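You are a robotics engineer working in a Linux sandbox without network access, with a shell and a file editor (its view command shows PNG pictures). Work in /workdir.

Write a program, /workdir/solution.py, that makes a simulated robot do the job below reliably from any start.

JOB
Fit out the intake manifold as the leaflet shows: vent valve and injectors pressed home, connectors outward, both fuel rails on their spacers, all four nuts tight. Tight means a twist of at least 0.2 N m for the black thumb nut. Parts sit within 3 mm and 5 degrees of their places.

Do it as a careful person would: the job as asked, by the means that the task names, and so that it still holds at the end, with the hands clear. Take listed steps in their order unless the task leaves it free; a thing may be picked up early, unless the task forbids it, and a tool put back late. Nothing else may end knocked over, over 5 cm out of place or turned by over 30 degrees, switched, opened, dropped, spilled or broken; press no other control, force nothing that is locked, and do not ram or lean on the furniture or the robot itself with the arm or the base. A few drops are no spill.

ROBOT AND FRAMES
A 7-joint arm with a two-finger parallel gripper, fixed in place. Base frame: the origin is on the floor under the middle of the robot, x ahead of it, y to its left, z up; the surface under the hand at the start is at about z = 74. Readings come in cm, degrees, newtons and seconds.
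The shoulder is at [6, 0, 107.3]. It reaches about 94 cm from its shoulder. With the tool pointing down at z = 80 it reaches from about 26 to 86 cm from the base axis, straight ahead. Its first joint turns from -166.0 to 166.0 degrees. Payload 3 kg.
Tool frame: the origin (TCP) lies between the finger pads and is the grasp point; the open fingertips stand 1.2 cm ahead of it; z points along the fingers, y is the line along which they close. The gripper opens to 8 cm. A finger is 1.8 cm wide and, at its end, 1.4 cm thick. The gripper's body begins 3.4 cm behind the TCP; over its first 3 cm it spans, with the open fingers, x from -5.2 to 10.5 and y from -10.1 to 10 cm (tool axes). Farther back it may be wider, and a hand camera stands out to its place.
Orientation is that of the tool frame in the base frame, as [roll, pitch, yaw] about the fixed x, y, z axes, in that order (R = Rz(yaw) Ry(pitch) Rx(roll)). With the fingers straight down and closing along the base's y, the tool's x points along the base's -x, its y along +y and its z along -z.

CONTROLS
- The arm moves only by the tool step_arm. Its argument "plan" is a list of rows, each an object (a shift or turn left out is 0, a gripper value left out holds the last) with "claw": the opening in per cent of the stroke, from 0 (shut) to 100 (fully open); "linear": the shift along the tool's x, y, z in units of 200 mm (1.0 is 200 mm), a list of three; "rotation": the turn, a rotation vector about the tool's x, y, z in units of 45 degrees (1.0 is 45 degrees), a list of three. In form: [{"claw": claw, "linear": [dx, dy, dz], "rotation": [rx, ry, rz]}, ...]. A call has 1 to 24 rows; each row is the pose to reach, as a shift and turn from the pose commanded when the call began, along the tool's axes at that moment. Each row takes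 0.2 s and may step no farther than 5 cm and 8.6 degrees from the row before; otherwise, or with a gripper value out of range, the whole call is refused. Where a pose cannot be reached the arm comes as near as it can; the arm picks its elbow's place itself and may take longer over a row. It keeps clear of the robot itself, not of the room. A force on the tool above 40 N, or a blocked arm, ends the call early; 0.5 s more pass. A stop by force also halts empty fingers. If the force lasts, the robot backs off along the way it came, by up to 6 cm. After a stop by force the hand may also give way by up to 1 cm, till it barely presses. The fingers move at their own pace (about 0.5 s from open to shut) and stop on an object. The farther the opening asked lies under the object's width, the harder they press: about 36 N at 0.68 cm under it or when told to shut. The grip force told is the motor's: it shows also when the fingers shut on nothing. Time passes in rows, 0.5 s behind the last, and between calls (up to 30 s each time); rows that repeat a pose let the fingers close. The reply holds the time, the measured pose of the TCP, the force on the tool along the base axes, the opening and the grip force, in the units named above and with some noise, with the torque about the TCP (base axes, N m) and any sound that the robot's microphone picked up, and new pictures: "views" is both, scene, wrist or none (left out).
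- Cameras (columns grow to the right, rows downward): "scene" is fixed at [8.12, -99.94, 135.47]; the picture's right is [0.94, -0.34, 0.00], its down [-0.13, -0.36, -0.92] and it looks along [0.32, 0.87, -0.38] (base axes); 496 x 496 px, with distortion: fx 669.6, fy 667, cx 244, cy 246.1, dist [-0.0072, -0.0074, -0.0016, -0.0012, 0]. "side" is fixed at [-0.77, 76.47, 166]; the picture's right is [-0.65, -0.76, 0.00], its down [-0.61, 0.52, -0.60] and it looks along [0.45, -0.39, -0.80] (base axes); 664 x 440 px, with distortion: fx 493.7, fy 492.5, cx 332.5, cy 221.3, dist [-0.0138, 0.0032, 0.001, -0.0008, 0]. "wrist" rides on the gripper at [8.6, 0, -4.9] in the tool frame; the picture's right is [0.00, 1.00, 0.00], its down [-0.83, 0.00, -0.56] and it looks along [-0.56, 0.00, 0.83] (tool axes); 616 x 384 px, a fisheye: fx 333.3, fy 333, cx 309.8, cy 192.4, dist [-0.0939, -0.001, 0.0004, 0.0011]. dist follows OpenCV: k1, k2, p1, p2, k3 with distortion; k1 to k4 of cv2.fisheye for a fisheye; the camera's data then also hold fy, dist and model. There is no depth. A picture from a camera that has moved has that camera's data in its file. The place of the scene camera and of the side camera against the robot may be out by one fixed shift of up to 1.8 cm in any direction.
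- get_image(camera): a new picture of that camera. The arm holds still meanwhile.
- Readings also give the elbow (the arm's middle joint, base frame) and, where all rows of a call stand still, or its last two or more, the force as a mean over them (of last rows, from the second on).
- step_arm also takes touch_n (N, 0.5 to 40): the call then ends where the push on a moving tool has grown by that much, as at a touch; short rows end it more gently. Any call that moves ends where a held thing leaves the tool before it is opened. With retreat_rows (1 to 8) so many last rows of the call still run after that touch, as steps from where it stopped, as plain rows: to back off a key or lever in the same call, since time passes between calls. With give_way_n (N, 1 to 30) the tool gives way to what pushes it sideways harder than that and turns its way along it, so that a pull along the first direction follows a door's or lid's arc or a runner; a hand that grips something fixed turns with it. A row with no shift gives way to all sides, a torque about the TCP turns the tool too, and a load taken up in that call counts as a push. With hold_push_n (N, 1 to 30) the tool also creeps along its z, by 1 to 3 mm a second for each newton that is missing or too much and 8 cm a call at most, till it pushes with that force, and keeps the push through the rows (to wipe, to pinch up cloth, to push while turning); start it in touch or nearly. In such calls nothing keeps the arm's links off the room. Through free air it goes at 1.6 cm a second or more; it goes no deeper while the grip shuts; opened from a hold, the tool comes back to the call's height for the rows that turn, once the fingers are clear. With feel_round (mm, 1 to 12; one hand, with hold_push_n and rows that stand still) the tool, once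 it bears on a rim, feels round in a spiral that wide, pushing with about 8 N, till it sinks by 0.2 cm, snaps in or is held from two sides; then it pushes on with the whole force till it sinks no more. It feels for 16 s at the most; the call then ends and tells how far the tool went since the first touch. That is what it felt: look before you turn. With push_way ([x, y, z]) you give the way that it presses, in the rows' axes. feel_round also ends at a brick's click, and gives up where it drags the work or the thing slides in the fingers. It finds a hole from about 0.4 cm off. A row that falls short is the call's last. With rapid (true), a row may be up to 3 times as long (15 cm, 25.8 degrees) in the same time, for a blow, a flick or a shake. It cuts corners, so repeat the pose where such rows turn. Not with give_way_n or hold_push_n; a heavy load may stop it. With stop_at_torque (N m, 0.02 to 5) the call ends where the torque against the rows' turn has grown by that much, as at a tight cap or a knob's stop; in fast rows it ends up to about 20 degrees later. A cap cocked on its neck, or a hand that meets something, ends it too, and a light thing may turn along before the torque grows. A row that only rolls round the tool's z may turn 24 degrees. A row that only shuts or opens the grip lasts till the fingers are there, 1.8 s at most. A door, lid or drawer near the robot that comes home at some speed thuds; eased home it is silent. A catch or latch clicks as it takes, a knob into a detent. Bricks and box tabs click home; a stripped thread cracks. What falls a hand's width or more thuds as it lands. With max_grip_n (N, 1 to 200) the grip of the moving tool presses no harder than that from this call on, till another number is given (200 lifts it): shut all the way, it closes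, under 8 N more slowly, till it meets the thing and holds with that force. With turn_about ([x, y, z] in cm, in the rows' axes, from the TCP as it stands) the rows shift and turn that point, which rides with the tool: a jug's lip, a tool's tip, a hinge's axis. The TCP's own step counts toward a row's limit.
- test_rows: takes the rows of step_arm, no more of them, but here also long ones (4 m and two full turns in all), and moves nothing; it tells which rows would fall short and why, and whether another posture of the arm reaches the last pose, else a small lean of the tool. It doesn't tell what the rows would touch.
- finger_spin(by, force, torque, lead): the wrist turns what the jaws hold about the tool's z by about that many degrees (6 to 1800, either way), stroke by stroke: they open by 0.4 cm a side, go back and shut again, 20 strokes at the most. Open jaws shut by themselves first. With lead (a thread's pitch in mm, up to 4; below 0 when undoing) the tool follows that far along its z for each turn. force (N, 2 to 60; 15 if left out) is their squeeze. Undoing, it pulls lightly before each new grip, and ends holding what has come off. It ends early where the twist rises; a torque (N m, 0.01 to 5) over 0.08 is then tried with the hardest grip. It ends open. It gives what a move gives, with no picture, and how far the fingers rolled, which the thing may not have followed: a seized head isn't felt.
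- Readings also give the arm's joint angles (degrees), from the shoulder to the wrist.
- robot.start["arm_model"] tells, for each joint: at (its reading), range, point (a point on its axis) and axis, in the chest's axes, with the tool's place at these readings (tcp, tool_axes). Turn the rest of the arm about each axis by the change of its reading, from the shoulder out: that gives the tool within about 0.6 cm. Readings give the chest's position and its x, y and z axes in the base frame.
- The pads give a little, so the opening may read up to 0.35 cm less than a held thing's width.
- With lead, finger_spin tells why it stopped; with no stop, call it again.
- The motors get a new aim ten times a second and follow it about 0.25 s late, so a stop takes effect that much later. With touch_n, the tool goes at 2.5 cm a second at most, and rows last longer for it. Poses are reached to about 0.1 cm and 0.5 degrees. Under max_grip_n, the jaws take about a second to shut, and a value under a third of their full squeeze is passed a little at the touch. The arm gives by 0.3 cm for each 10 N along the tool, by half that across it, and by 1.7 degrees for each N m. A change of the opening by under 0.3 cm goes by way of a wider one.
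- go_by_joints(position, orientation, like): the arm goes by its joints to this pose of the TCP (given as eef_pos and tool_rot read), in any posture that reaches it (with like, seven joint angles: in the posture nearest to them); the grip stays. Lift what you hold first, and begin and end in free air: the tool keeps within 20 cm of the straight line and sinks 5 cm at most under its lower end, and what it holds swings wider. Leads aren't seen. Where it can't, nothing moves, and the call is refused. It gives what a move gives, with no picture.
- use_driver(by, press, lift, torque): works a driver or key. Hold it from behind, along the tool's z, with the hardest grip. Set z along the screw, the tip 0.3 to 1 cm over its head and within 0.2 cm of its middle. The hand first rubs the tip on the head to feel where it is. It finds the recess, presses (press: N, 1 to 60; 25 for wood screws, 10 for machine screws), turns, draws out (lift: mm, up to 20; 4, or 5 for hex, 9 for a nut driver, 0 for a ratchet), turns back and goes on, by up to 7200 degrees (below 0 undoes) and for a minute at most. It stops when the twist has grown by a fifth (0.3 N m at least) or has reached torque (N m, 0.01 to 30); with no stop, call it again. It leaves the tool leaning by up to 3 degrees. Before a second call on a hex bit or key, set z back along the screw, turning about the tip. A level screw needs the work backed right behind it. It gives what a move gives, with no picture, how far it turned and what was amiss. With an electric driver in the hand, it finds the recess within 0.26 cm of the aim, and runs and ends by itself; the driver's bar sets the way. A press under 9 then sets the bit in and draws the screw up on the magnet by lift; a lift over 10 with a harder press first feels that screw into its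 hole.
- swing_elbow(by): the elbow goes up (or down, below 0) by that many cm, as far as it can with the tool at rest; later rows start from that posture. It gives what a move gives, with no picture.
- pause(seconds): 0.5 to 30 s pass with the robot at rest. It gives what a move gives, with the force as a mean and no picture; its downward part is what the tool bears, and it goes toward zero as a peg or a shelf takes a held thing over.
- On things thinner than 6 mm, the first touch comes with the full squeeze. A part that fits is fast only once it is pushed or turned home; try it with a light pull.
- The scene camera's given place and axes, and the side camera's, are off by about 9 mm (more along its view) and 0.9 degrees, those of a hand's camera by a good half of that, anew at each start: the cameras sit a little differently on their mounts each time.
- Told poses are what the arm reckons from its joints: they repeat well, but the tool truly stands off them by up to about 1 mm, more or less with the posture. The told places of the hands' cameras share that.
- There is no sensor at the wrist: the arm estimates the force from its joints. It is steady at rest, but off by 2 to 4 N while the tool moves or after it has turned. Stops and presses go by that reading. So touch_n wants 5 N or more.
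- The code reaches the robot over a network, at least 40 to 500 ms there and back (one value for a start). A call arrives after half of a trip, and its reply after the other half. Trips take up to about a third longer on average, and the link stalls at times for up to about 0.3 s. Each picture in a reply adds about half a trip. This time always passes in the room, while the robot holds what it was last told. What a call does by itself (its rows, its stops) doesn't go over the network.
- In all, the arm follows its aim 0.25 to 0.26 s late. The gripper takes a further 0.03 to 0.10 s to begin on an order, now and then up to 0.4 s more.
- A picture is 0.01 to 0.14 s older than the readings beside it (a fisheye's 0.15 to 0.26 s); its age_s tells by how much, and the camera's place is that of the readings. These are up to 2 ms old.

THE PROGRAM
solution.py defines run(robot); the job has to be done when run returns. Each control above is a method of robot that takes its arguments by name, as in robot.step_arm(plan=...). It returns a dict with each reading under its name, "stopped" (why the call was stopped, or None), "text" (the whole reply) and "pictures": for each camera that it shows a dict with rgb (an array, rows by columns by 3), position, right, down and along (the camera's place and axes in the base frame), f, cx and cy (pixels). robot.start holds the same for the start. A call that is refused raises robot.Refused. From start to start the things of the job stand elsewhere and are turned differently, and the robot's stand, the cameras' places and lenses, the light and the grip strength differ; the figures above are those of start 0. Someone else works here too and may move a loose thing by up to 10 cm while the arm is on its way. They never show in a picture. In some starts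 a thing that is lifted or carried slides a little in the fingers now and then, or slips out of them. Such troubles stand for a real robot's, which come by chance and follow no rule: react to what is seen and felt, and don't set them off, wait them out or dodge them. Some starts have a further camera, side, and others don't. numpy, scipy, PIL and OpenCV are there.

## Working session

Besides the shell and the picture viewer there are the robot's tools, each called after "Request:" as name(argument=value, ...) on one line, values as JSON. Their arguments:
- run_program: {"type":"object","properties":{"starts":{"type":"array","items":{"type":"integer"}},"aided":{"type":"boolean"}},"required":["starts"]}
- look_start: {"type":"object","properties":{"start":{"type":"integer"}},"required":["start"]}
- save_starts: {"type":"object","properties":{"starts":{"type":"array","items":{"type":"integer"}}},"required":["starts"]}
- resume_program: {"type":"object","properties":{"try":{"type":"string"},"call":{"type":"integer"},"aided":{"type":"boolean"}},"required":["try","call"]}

Start 0 reads:
time_s: 0.0
eef_pos: [44.84, 6.38, 106.26]
tool_rot: [-180.0, 0.0, 180.0]
wrist_force: [0.0, 0.0, 0.0]
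torque: [0.0, 0.0, 0.0]
finger_gap: 8.0
grip_force: 0.1
joint angles: [8.4, -26.6, 0.9, 146.9, 0.5, 59.6, 8.9]
elbow: [-0.69, -0.92, 139.29]
chest position: [0.01, 0.0, 107.32]
chest axes: [[1.0, 0.0, 0.0], [0.0, 1.0, 0.0], [0.0, 0.0, 1.0]]
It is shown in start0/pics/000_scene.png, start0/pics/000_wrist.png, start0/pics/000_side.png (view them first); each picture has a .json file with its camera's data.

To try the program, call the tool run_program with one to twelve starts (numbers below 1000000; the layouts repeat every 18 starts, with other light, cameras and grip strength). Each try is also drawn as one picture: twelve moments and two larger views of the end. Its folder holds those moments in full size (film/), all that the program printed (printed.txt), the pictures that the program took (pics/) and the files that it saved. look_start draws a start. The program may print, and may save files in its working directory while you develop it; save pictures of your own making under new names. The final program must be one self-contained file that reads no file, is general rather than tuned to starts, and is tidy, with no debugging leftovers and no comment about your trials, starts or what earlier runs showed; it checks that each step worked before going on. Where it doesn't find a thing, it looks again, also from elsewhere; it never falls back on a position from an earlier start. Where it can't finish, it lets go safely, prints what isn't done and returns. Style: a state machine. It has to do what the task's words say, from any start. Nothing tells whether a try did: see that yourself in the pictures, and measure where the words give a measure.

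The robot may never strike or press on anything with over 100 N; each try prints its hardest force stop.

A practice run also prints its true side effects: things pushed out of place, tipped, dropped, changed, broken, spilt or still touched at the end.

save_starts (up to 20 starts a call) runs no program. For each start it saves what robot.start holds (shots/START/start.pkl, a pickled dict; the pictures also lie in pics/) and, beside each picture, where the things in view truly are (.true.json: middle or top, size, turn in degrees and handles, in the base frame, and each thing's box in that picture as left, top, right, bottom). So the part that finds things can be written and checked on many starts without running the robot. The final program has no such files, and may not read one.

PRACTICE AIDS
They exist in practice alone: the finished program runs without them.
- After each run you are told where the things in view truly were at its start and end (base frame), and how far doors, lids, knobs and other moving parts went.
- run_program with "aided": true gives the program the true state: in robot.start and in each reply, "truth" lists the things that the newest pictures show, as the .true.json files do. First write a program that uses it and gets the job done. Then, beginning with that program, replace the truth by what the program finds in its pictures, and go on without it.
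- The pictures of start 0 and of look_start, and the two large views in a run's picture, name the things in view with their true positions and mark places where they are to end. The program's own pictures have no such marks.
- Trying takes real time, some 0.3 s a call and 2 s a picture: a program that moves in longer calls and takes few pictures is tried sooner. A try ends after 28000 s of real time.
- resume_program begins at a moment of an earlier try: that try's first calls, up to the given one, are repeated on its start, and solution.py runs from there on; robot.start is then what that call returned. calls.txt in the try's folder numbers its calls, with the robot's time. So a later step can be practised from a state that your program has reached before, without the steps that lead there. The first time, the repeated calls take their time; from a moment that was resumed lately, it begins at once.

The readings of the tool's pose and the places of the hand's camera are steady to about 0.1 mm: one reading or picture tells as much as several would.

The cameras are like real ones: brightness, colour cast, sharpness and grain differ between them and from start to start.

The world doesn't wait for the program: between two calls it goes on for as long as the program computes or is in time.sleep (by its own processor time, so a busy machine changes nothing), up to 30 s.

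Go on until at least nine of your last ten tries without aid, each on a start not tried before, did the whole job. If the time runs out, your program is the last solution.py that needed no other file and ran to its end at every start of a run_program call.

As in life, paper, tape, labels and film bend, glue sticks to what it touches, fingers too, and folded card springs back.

```bash
cd /workdir; ls -laR . | head -50; cat start0/pics/*.json; nproc; free -g; python3 -c "import cv2, scipy, numpy; print(cv2.__version__, scipy.__version__, numpy.__version__)"
```

```text
.:
total 16
drwxr-xr-x  4 agent agent 4096 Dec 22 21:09 .
drwxr-xr-x 22 root  root  4096 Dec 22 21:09 ..
drwxr-xr-x  2 agent agent 4096 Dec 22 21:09 pics
drwxr-xr-x  3 agent agent 4096 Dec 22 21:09 start0

./pics:
total 8
drwxr-xr-x 2 agent agent 4096 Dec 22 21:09 .
drwxr-xr-x 4 agent agent 4096 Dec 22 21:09 ..

./start0:
total 12
drwxr-xr-x 3 agent agent 4096 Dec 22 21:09 .
drwxr-xr-x 4 agent agent 4096 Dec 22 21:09 ..
drwxr-xr-x 2 agent agent 4096 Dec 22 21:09 pics

./start0/pics:
total 1200
drwxr-xr-x 2 agent agent   4096 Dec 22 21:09 .
drwxr-xr-x 3 agent agent   4096 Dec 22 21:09 ..
-rw-r--r-- 1 agent agent    276 Jan  1  1970 000_scene.json
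-rw-r--r-- 1 agent agent 398358 Jan  1  1970 000_scene.png
-rw-r--r-- 1 agent agent    272 Jan  1  1970 000_side.json
-rw-r--r-- 1 agent agent 457374 Jan  1  1970 000_side.png
-rw-r--r-- 1 agent agent    267 Jan  1  1970 000_wrist.json
-rw-r--r-- 1 agent agent 347510 Jan  1  1970 000_wrist.png
{"position": [8.12, -99.94, 135.47], "right": [0.9393, -0.3431, 0.0], "down": [-0.1319, -0.361, -0.9232], "along": [0.3168, 0.8671, -0.3844], "f": 669.6, "cx": 244.0, "cy": 246.1, "fy": 667.0, "dist": [-0.0072, -0.0074, -0.0016, -0.0012, 0], "model": "radial", "age_s": 0.031}{"position": [-0.77, 76.47, 166.0], "right": [-0.6523, -0.758, 0.0], "down": [-0.608, 0.5232, -0.5971], "along": [0.4526, -0.3895, -0.8021], "f": 493.7, "cx": 332.5, "cy": 221.3, "fy": 492.5, "dist": [-0.0138, 0.0032, 0.001, -0.0008, 0], "model": "radial", "age_s": 0.048}{"position": [36.24, 6.36, 111.08], "right": [-0.0006, 1.0, 0.0003], "down": [0.8266, 0.0003, 0.5628], "along": [0.5628, 0.0006, -0.8266], "f": 333.3, "cx": 309.8, "cy": 192.4, "fy": 333.0, "dist": [-0.0939, -0.001, 0.0004, 0.0011], "model": "fisheye", "age_s": 0.18}2
               total        used        free      shared  buff/cache   available
Mem:               3           0           3           0           0           3
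Swap:              0           0           0
4.12.0 1.16.1 2.3.5
```

View /workdir/start0/pics/000_scene.png

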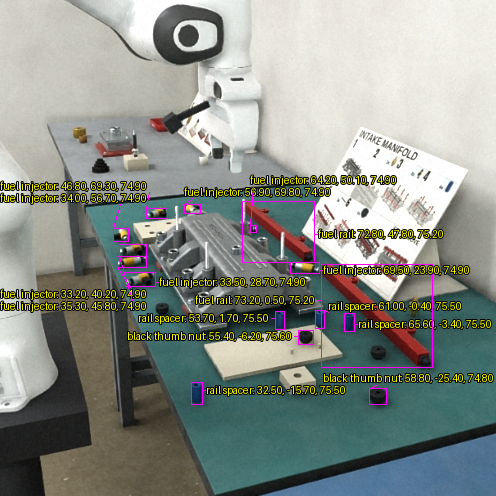

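View /workdir/start0/pics/000_wrist.png

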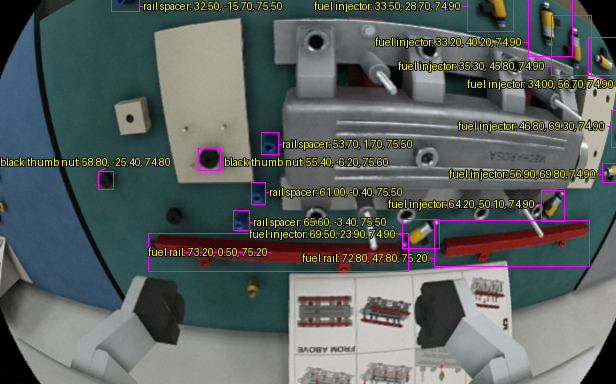

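View /workdir/start0/pics/000_side.png

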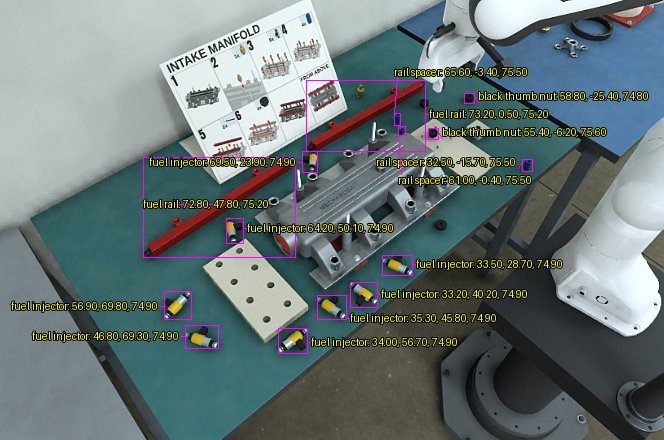

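Request:
save_starts(starts=[0,1,2,3,4,5,6,7,8,9,10,11,12,13,14,15,16,17])

```text
shots/0: start.pkl, pics/000_scene.true.json, pics/000_wrist.true.json, pics/000_side.true.json
shots/1: start.pkl, pics/000_scene.true.json, pics/000_wrist.true.json, pics/000_side.true.json
shots/2: start.pkl, pics/000_scene.true.json, pics/000_wrist.true.json, pics/000_side.true.json
shots/3: start.pkl, pics/000_scene.true.json, pics/000_wrist.true.json, pics/000_side.true.json
shots/4: start.pkl, pics/000_scene.true.json, pics/000_wrist.true.json, pics/000_side.true.json
shots/5: start.pkl, pics/000_scene.true.json, pics/000_wrist.true.json, pics/000_side.true.json
shots/6: start.pkl, pics/000_scene.true.json, pics/000_wrist.true.json, pics/000_side.true.json
shots/7: start.pkl, pics/000_scene.true.json, pics/000_wrist.true.json, pics/000_side.true.json
shots/8: start.pkl, pics/000_scene.true.json, pics/000_wrist.true.json, pics/000_side.true.json
shots/9: start.pkl, pics/000_scene.true.json, pics/000_wrist.true.json, pics/000_side.true.json
shots/10: start.pkl, pics/000_scene.true.json, pics/000_wrist.true.json, pics/000_side.true.json
shots/11: start.pkl, pics/000_scene.true.json, pics/000_wrist.true.json, pics/000_side.true.json
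shots/12: start.pkl, pics/000_scene.true.json, pics/000_wrist.true.json, pics/000_side.true.json
shots/13: start.pkl, pics/000_scene.true.json, pics/000_wrist.true.json, pics/000_side.true.json
shots/14: start.pkl, pics/000_scene.true.json, pics/000_wrist.true.json, pics/000_side.true.json
shots/15: start.pkl, pics/000_scene.true.json, pics/000_wrist.true.json, pics/000_side.true.json
shots/16: start.pkl, pics/000_scene.true.json, pics/000_wrist.true.json, pics/000_side.true.json
shots/17: start.pkl, pics/000_scene.true.json, pics/000_wrist.true.json, pics/000_side.true.json
```

```bash
cd /workdir; ls -R shots/0 shots/1; cat shots/0/pics/000_side.true.json; echo; cat shots/0/pics/000_wrist.true.json; python3 -c "
import pickle
s=pickle.load(open('shots/0/start.pkl','rb'))
for k,v in s.items():
    if k=='pictures':
        for c,p in v.items(): print(c,{a:(b.shape if a=='rgb' else b) for a,b in p.items()})
    else: print(k,v)
"
```

```text
shots/0:
pics
start.pkl

shots/0/pics:
000_scene.json
000_scene.png
000_scene.true.json
000_side.json
000_side.png
000_side.true.json
000_wrist.json
000_wrist.png
000_wrist.true.json

shots/1:
pics
start.pkl

shots/1/pics:
000_scene.json
000_scene.png
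000_scene.true.json
000_side.json
000_side.png
000_side.true.json
000_wrist.json
000_wrist.png
000_wrist.true.json
{"time_s": 0.0, "things": [{"name": "rail spacer", "centre": [53.7, 1.7, 75.5], "size": [1.6, 1.6, 3.0], "yaw": 69.0, "tilt": 0, "foot_top_z": [74.0, 77.0]}, {"name": "rail spacer", "centre": [65.6, -3.4, 75.5], "size": [1.6, 1.6, 3.0], "yaw": -90.0, "tilt": 0, "foot_top_z": [74.0, 77.0], "box": [394, 113, 400, 125]}, {"name": "rail spacer", "centre": [32.5, -15.7, 75.5], "size": [1.6, 1.6, 3.0], "yaw": -60.0, "tilt": 0, "foot_top_z": [74.0, 77.0], "box": [522, 159, 532, 171]}, {"name": "rail spacer", "centre": [61.0, -0.4, 75.5], "size": [1.6, 1.6, 3.0], "yaw": -83.0, "tilt": 0, "foot_top_z": [74.0, 77.0], "box": [398, 126, 405, 135]}, {"name": "fuel rail", "centre": [72.8, 47.8, 75.2], "size": [42.2, 4.5, 2.4], "yaw": -88.0, "tilt": 0, "foot_top_z": [74.0, 76.4], "box": [143, 157, 295, 257]}, {"name": "fuel rail", "centre": [73.2, 0.5, 75.2], "size": [42.2, 4.5, 2.4], "yaw": -92.0, "tilt": 0, "foot_top_z": [74.0, 76.4], "box": [306, 80, 425, 151]}, {"name": "fuel injector", "centre": [33.2, 40.2, 74.9], "size": [1.9, 3.6, 6.6], "yaw": -81.0, "tilt": 90, "foot_top_z": [73.8, 76.0], "box": [350, 282, 377, 307]}, {"name": "fuel injector", "centre": [34.0, 56.7, 74.9], "size": [1.9, 3.6, 6.6], "yaw": 0.0, "tilt": 90, "foot_top_z": [73.8, 76.0], "box": [278, 328, 307, 353]}, {"name": "fuel injector", "centre": [35.3, 45.8, 74.9], "size": [1.9, 3.6, 6.6], "yaw": 102.0, "tilt": 90, "foot_top_z": [73.8, 76.0], "box": [317, 295, 346, 319]}, {"name": "fuel injector", "centre": [56.9, 69.8, 74.9], "size": [1.9, 3.6, 6.6], "yaw": -165.0, "tilt": 90, "foot_top_z": [73.8, 76.0], "box": [164, 291, 191, 319]}, {"name": "fuel injector", "centre": [33.5, 28.7, 74.9], "size":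 [1.9, 3.6, 6.6], "yaw": 109.0, "tilt": 90, "foot_top_z": [73.8, 76.0], "box": [382, 255, 412, 275]}, {"name": "fuel injector", "centre": [64.2, 50.1, 74.9], "size": [1.9, 3.6, 6.6], "yaw": 67.0, "tilt": 90, "foot_top_z": [73.8, 76.0], "box": [226, 218, 243, 243]}, {"name": "fuel injector", "centre": [46.8, 69.3, 74.9], "size": [1.9, 3.6, 6.6], "yaw": 120.0, "tilt": 90, "foot_top_z": [73.8, 76.0], "box": [185, 325, 218, 348]}, {"name": "fuel injector", "centre": [69.5, 23.9, 74.9], "size": [1.9, 3.6, 6.6], "yaw": 46.0, "tilt": 90, "foot_top_z": [73.8, 76.0], "box": [302, 151, 317, 172]}, {"name": "black thumb nut", "centre": [55.4, -6.2, 75.6], "size": [2.6, 2.6, 1.7], "yaw": 177.0, "tilt": 0, "foot_top_z": [74.8, 76.5], "box": [428, 128, 438, 139]}, {"name": "black thumb nut", "centre": [58.8, -25.4, 74.8], "size": [2.6, 2.6, 1.7], "yaw": 117.0, "tilt": 0, "foot_top_z": [74.0, 75.7], "box": [464, 93, 474, 103]}]}
{"time_s": 0.0, "things": [{"name": "rail spacer", "centre": [53.7, 1.7, 75.5], "size": [1.6, 1.6, 3.0], "yaw": 69.0, "tilt": 0, "foot_top_z": [74.0, 77.0], "box": [261, 132, 278, 154]}, {"name": "rail spacer", "centre": [65.6, -3.4, 75.5], "size": [1.6, 1.6, 3.0], "yaw": -90.0, "tilt": 0, "foot_top_z": [74.0, 77.0], "box": [233, 210, 249, 230]}, {"name": "rail spacer", "centre": [32.5, -15.7, 75.5], "size": [1.6, 1.6, 3.0], "yaw": -60.0, "tilt": 0, "foot_top_z": [74.0, 77.0], "box": [111, -12, 139, 11]}, {"name": "rail spacer", "centre": [61.0, -0.4, 75.5], "size": [1.6, 1.6, 3.0], "yaw": -83.0, "tilt": 0, "foot_top_z": [74.0, 77.0], "box": [251, 182, 265, 204]}, {"name": "fuel rail", "centre": [72.8, 47.8, 75.2], "size": [42.2, 4.5, 2.4], "yaw": -88.0, "tilt": 0, "foot_top_z": [74.0, 76.4], "box": [434, 220, 589, 266]}, {"name": "fuel rail", "centre": [73.2,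 0.5, 75.2], "size": [42.2, 4.5, 2.4], "yaw": -92.0, "tilt": 0, "foot_top_z": [74.0, 76.4], "box": [148, 233, 408, 271]}, {"name": "fuel injector", "centre": [33.2, 40.2, 74.9], "size": [1.9, 3.6, 6.6], "yaw": -81.0, "tilt": 90, "foot_top_z": [73.8, 76.0], "box": [528, -7, 572, 56]}, {"name": "fuel injector", "centre": [34.0, 56.7, 74.9], "size": [1.9, 3.6, 6.6], "yaw": 0.0, "tilt": 90, "foot_top_z": [73.8, 76.0], "box": [588, 37, 616, 75]}, {"name": "fuel injector", "centre": [35.3, 45.8, 74.9], "size": [1.9, 3.6, 6.6], "yaw": 102.0, "tilt": 90, "foot_top_z": [73.8, 76.0], "box": [551, 15, 591, 75]}, {"name": "fuel injector", "centre": [56.9, 69.8, 74.9], "size": [1.9, 3.6, 6.6], "yaw": -165.0, "tilt": 90, "foot_top_z": [73.8, 76.0], "box": [602, 163, 619, 182]}, {"name": "fuel injector", "centre": [33.5, 28.7, 74.9], "size": [1.9, 3.6, 6.6], "yaw": 109.0, "tilt": 90, "foot_top_z": [73.8, 76.0], "box": [467, -30, 513, 31]}, {"name": "fuel injector", "centre": [64.2, 50.1, 74.9], "size": [1.9, 3.6, 6.6], "yaw": 67.0, "tilt": 90, "foot_top_z": [73.8, 76.0], "box": [541, 190, 564, 221]}, {"name": "fuel injector", "centre": [46.8, 69.3, 74.9], "size": [1.9, 3.6, 6.6], "yaw": 120.0, "tilt": 90, "foot_top_z": [73.8, 76.0], "box": [611, 110, 629, 147]}, {"name": "fuel injector", "centre": [69.5, 23.9, 74.9], "size": [1.9, 3.6, 6.6], "yaw": 46.0, "tilt": 90, "foot_top_z": [73.8, 76.0], "box": [402, 219, 439, 248]}, {"name": "black thumb nut", "centre": [55.4, -6.2, 75.6], "size": [2.6, 2.6, 1.7], "yaw": 177.0, "tilt": 0, "foot_top_z": [74.8, 76.5], "box": [198, 148, 220, 170]}, {"name": "black thumb nut", "centre": [58.8, -25.4, 74.8], "size": [2.6, 2.6, 1.7], "yaw": 117.0, "tilt": 0, "foot_top_z": [74.0, 75.7], "box": [98, 171, 113, 189]}]}stopped None
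text time_s: 0.0
eef_pos: [44.84, 6.38, 106.26]
tool_rot: [-180.0, 0.0, 180.0]
wrist_force: [0.0, 0.0, 0.0]
torque: [0.0, 0.0, 0.0]
finger_gap: 8.0
grip_force: 0.1
joint angles: [8.4, -26.6, 0.9, 146.9, 0.5, 59.6, 8.9]
elbow: [-0.69, -0.92, 139.29]
chest position: [0.01, 0.0, 107.32]
chest axes: [[1.0, 0.0, 0.0], [0.0, 1.0, 0.0], [0.0, 0.0, 1.0]]
time_s 0.0
eef_pos [44.84, 6.38, 106.26]
tool_rot [-180.0, 0.0, 180.0]
wrist_force [0.0, 0.0, 0.0]
torque [0.0, 0.0, 0.0]
finger_gap 8.0
grip_force 0.1
joint angles [8.4, -26.6, 0.9, 146.9, 0.5, 59.6, 8.9]
elbow [-0.69, -0.92, 139.29]
chest position [0.01, 0.0, 107.32]
chest axes [[1.0, 0.0, 0.0], [0.0, 1.0, 0.0], [0.0, 0.0, 1.0]]
scene {'position': array([  8.12, -99.94, 135.47]), 'right': array([ 0.9393, -0.3431,  0.    ]), 'down': array([-0.1319, -0.361 , -0.9232]), 'along': array([ 0.3168,  0.8671, -0.3844]), 'f': 669.6, 'cx': 244.0, 'cy': 246.1, 'fy': 667.0, 'dist': array([-0.0072, -0.0074, -0.0016, -0.0012,  0.    ]), 'model': 'radial', 'age_s': 0.031, 'rgb': (496, 496, 3)}
wrist {'position': array([ 36.24,   6.36, 111.08]), 'right': array([-6.e-04,  1.e+00,  3.e-04]), 'down': array([8.266e-01, 3.000e-04, 5.628e-01]), 'along': array([ 5.628e-01,  6.000e-04, -8.266e-01]), 'f': 333.3, 'cx': 309.8, 'cy': 192.4, 'fy': 333.0, 'dist': array([-0.0939, -0.001 ,  0.0004,  0.0011]), 'model': 'fisheye', 'age_s': 0.18, 'rgb': (384, 616, 3)}
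side {'position': array([ -0.77,  76.47, 166.  ]), 'right': array([-0.6523, -0.758 ,  0.    ]), 'down': array([-0.608 ,  0.5232, -0.5971]), 'along': array([ 0.4526, -0.3895, -0.8021]), 'f': 493.7, 'cx': 332.5, 'cy': 221.3, 'fy': 492.5, 'dist': array([-0.0138,  0.0032,  0.001 , -0.0008,  0.    ]), 'model': 'radial', 'age_s': 0.048, 'rgb': (440, 664, 3)}
arm_model {'at': [8.42, -26.57, 0.87, 146.93, 0.46, 59.64, 8.93], 'range': [[-164.0, 164.0], [-99.0, 99.0], [-164.0, 164.0], [6.0, 174.0], [-164.0, 164.0], [-33.0, 179.0], [-209.0, 119.0]], 'point': [[6.0, 0.0, 0.0], [6.0, 0.0, 0.0], [-7.98, -2.07, 28.26], [-0.7, -0.87, 31.95], [36.13, 5.02, 19.66], [36.13, 5.02, 19.66], [44.83, 6.39, 8.96]], 'axis': [[0.0, 0.0, 1.0], [-0.1464, 0.9892, 0.0], [-0.4425, -0.0655, 0.8944], [-0.1599, 0.9871, -0.0068], [0.8523, 0.1346, -0.5054], [-0.1559, 0.9878, 0.0001], [0.0, 0.0001, -1.0]], 'slides': [False, False, False, False, False, False, False], 'tcp': [44.83, 6.39, -1.04], 'tool_axes': [[-1.0, -0.0007, 0.0001], [-0.0007, 1.0, 0.0001], [0.0, 0.0001, -1.0]]}
```

```bash
cd /workdir; mkdir -p v; cat > mont.py <<'E'
import pickle,cv2,numpy as np,sys
def mont(ims,cols):
    h=max(i.shape[0] for i in ims);w=max(i.shape[1] for i in ims)
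    rows=(len(ims)+cols-1)//cols
    M=np.zeros((rows*h,cols*w,3),np.uint8)
    for k,i in enumerate(ims):
        M[k//cols*h:k//cols*h+i.shape[0],k%cols*w:k%cols*w+i.shape[1]]=i
    return M
if __name__=='__main__':
  for cam in ['side','scene','wrist']:
    for g in range(2):
        ims=[]
        for s in range(9*g,9*g+9):
            d=pickle.load(open(f'shots/{s}/start.pkl','rb'))
            im=d['pictures'][cam]['rgb'][:,:,::-1].copy()
            cv2.putText(im,str(s),(5,25),0,1,(0,0,255),2)
            ims.append(im)
        cv2.imwrite(f'v/{cam}{g}.png',mont(ims,3))
E
python3 mont.py
python3 -c "
import pickle,cv2
for s in range(18):
    d=pickle.load(open(f'shots/{s}/start.pkl','rb'))
    print(s,d['eef_pos'],d['tool_rot'],d['chest position'],d['joint angles'],[(c,p['rgb'].shape[:2],p['f'],p['position'].tolist()) for c,p in d['pictures'].items()])
d=pickle.load(open(f'shots/0/start.pkl','rb'))
cv2.imwrite('v/a.png',cv2.resize(d['pictures']['side']['rgb'][:,:,::-1],None,fx=3,fy=3,interpolation=cv2.INTER_CUBIC))
cv2.imwrite('v/b.png',cv2.resize(d['pictures']['wrist']['rgb'][:,:,::-1],None,fx=3,fy=3,interpolation=cv2.INTER_CUBIC))
"
```

```text
0 [44.84, 6.38, 106.26] [-180.0, 0.0, 180.0] [0.01, 0.0, 107.32] [8.4, -26.6, 0.9, 146.9, 0.5, 59.6, 8.9] [('scene', (496, 496), 669.6, [8.12, -99.94, 135.47]), ('wrist', (384, 616), 333.3, [36.24, 6.36, 111.08]), ('side', (440, 664), 493.7, [-0.77, 76.47, 166.0])]
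1 [41.06, 10.68, 108.63] [-179.9, -0.2, 180.0] [-0.01, 0.01, 107.31] [16.3, -33.0, 0.6, 148.3, 0.3, 64.9, 16.6] [('scene', (496, 496), 630.3, [-76.57, 90.24, 138.01]), ('wrist', (384, 616), 333.3, [32.46, 10.66, 113.46]), ('side', (440, 664), 523.2, [-46.56, 37.84, 146.52])]
2 [10.75, 52.36, 108.71] [180.0, 0.0, -180.0] [-0.01, -0.01, 107.3] [77.2, -4.4, 7.4, 121.3, 0.6, 63.1, 84.4] [('scene', (496, 496), 428.2, [87.69, -65.7, 115.46]), ('wrist', (384, 616), 333.3, [2.13, 52.36, 113.51]), ('side', (440, 664), 503.5, [48.21, -48.62, 163.44])]
3 [3.62, -38.62, 105.99] [-180.0, -0.1, 180.0] [0.0, -0.01, 107.29] [-91.7, -27.7, -1.8, 148.3, -1.0, 59.4, -92.7] [('scene', (496, 496), 622.8, [-86.12, -104.17, 137.06]), ('wrist', (384, 616), 333.3, [-5.0, -38.58, 110.78]), ('side', (440, 664), 490.4, [45.72, 36.6, 149.35])]
4 [40.29, 7.99, 111.32] [-180.0, 0.1, -180.0] [0.01, -0.03, 107.31] [11.8, -37.2, 1.1, 147.3, 0.7, 69.8, 12.5] [('scene', (496, 496), 513.2, [85.06, -34.36, 157.77]), ('wrist', (384, 616), 333.3, [31.67, 7.99, 116.08]), ('side', (440, 664), 525.7, [-14.87, 39.5, 173.6])]
5 [18.92, 43.05, 112.65] [-180.0, 0.0, 180.0] [0.0, -0.01, 107.31] [72.7, -19.2, 0.6, 130.9, 0.2, 68.3, 73.1] [('scene', (496, 496), 501.3, [96.14, -63.52, 122.73]), ('wrist', (384, 616), 333.3, [10.6, 43.01, 117.06]), ('side', (440, 664), 583.3, [-55.95, 51.13, 122.69])]
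6 [29.63, 39.93, 104.61] [180.0, 0.0, 180.0] [0.01, 0.02, 107.3] [58.8, -12.6, 0.5, 136.6, 0.1, 56.0, 59.3] [('scene', (496, 496), 539.1, [17.56, -11.7, 189.7]), ('wrist', (384, 616), 333.3, [21.02, 39.94, 109.39]), ('side', (440, 664), 467.5, [58.41, 73.36, 172.18])]
7 [25.12, 44.06, 107.53] [-180.0, 0.0, 180.0] [-0.01, 0.0, 107.3] [66.2, -11.6, 0.4, 131.0, 0.1, 60.6, 66.5] [('scene', (496, 496), 606.3, [83.92, -74.76, 143.32]), ('wrist', (384, 616), 333.3, [16.53, 44.04, 112.33]), ('side', (440, 664), 499.4, [39.48, -37.55, 158.72])]
8 [29.13, 47.79, 110.43] [-179.9, 0.0, 180.0] [0.0, -0.0, 107.29] [62.3, -4.2, 1.8, 118.5, 0.1, 65.8, 64.1] [('scene', (496, 496), 549.7, [103.95, -68.08, 114.57]), ('wrist', (384, 616), 333.3, [20.51, 47.81, 115.23]), ('side', (440, 664), 583.3, [87.27, -94.46, 165.46])]
9 [25.31, 41.15, 106.38] [180.0, 0.0, 179.9] [0.02, 0.01, 107.3] [64.1, -15.4, 0.8, 136.7, 0.2, 58.7, 64.7] [('scene', (496, 496), 547.7, [54.39, -2.56, 181.24]), ('wrist', (384, 616), 333.3, [16.72, 41.16, 111.19]), ('side', (440, 664), 583.3, [80.51, -68.5, 165.75])]
10 [47.62, 9.22, 106.61] [-180.0, 0.0, 180.0] [-0.01, -0.01, 107.28] [12.1, -20.6, 0.4, 141.3, 0.2, 59.4, 12.4] [('scene', (496, 496), 625.9, [-24.47, -129.79, 130.48]), ('wrist', (384, 616), 333.3, [39.03, 9.21, 111.43]), ('side', (440, 664), 464.8, [12.44, -67.46, 178.07])]
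11 [22.2, -45.9, 112.61] [-180.0, 0.0, 179.9] [-0.01, 0.0, 107.3] [-68.0, -12.6, -2.4, 124.5, -0.6, 68.1, -70.1] [('scene', (496, 496), 543.1, [-24.25, -70.31, 124.38]), ('wrist', (384, 616), 333.3, [13.62, -45.89, 117.4]), ('side', (440, 664), 581.8, [33.22, 3.8, 188.17])]
12 [12.15, 40.1, 106.95] [179.9, 0.0, -180.0] [-0.0, 0.01, 107.3] [77.4, -24.8, 3.6, 144.4, 1.8, 60.3, 79.8] [('scene', (496, 496), 520.3, [67.28, -64.12, 136.65]), ('wrist', (384, 616), 333.3, [3.54, 40.12, 111.74]), ('side', (440, 664), 583.3, [27.41, -13.59, 189.44])]
13 [37.83, 1.49, 111.18] [180.0, -0.2, -179.8] [-0.01, 0.0, 107.3] [8.9, -44.1, -5.2, 151.7, -3.8, 72.5, 6.1] [('scene', (496, 496), 516.7, [26.05, -99.99, 115.83]), ('wrist', (384, 616), 333.3, [29.25, 1.49, 116.01]), ('side', (440, 664), 583.3, [7.87, 92.35, 165.28])]
14 [48.92, 3.1, 110.64] [180.0, -0.1, -180.0] [0.0, -0.0, 107.29] [3.4, -21.9, 0.6, 136.3, 0.2, 65.7, 3.9] [('scene', (496, 496), 589.9, [83.31, -104.25, 142.53]), ('wrist', (384, 616), 333.3, [40.34, 3.11, 115.46]), ('side', (440, 664), 552.3, [53.13, 38.19, 194.21])]
15 [47.87, 21.96, 105.57] [-180.0, 0.0, 180.0] [-0.02, 0.0, 107.29] [26.0, -11.7, 1.6, 134.2, 0.4, 57.6, 27.3] [('scene', (496, 496), 475.4, [26.86, -111.69, 133.31]), ('wrist', (384, 616), 333.3, [39.3, 21.93, 110.39]), ('side', (440, 664), 583.3, [-37.62, -105.17, 160.69])]
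16 [40.11, 5.74, 113.31] [-179.9, 0.0, 180.0] [-0.01, -0.0, 107.3] [6.6, -38.8, 2.4, 145.4, 1.5, 73.4, 8.1] [('scene', (496, 496), 456.4, [81.96, -77.96, 124.34]), ('wrist', (384, 616), 333.3, [31.5, 5.76, 118.13]), ('side', (440, 664), 510.3, [-24.53, 35.08, 164.69])]
17 [39.96, -28.68, 109.81] [179.9, -0.1, 180.0] [-0.0, -0.02, 107.31] [10.1, -27.5, -45.0, 134.0, -20.6, 67.7, -23.3] [('scene', (496, 496), 487.8, [-17.73, -72.38, 116.72]), ('wrist', (384, 616), 333.3, [31.4, -28.71, 114.59]), ('side', (440, 664), 497.8, [23.51, 72.74, 162.36])]
```

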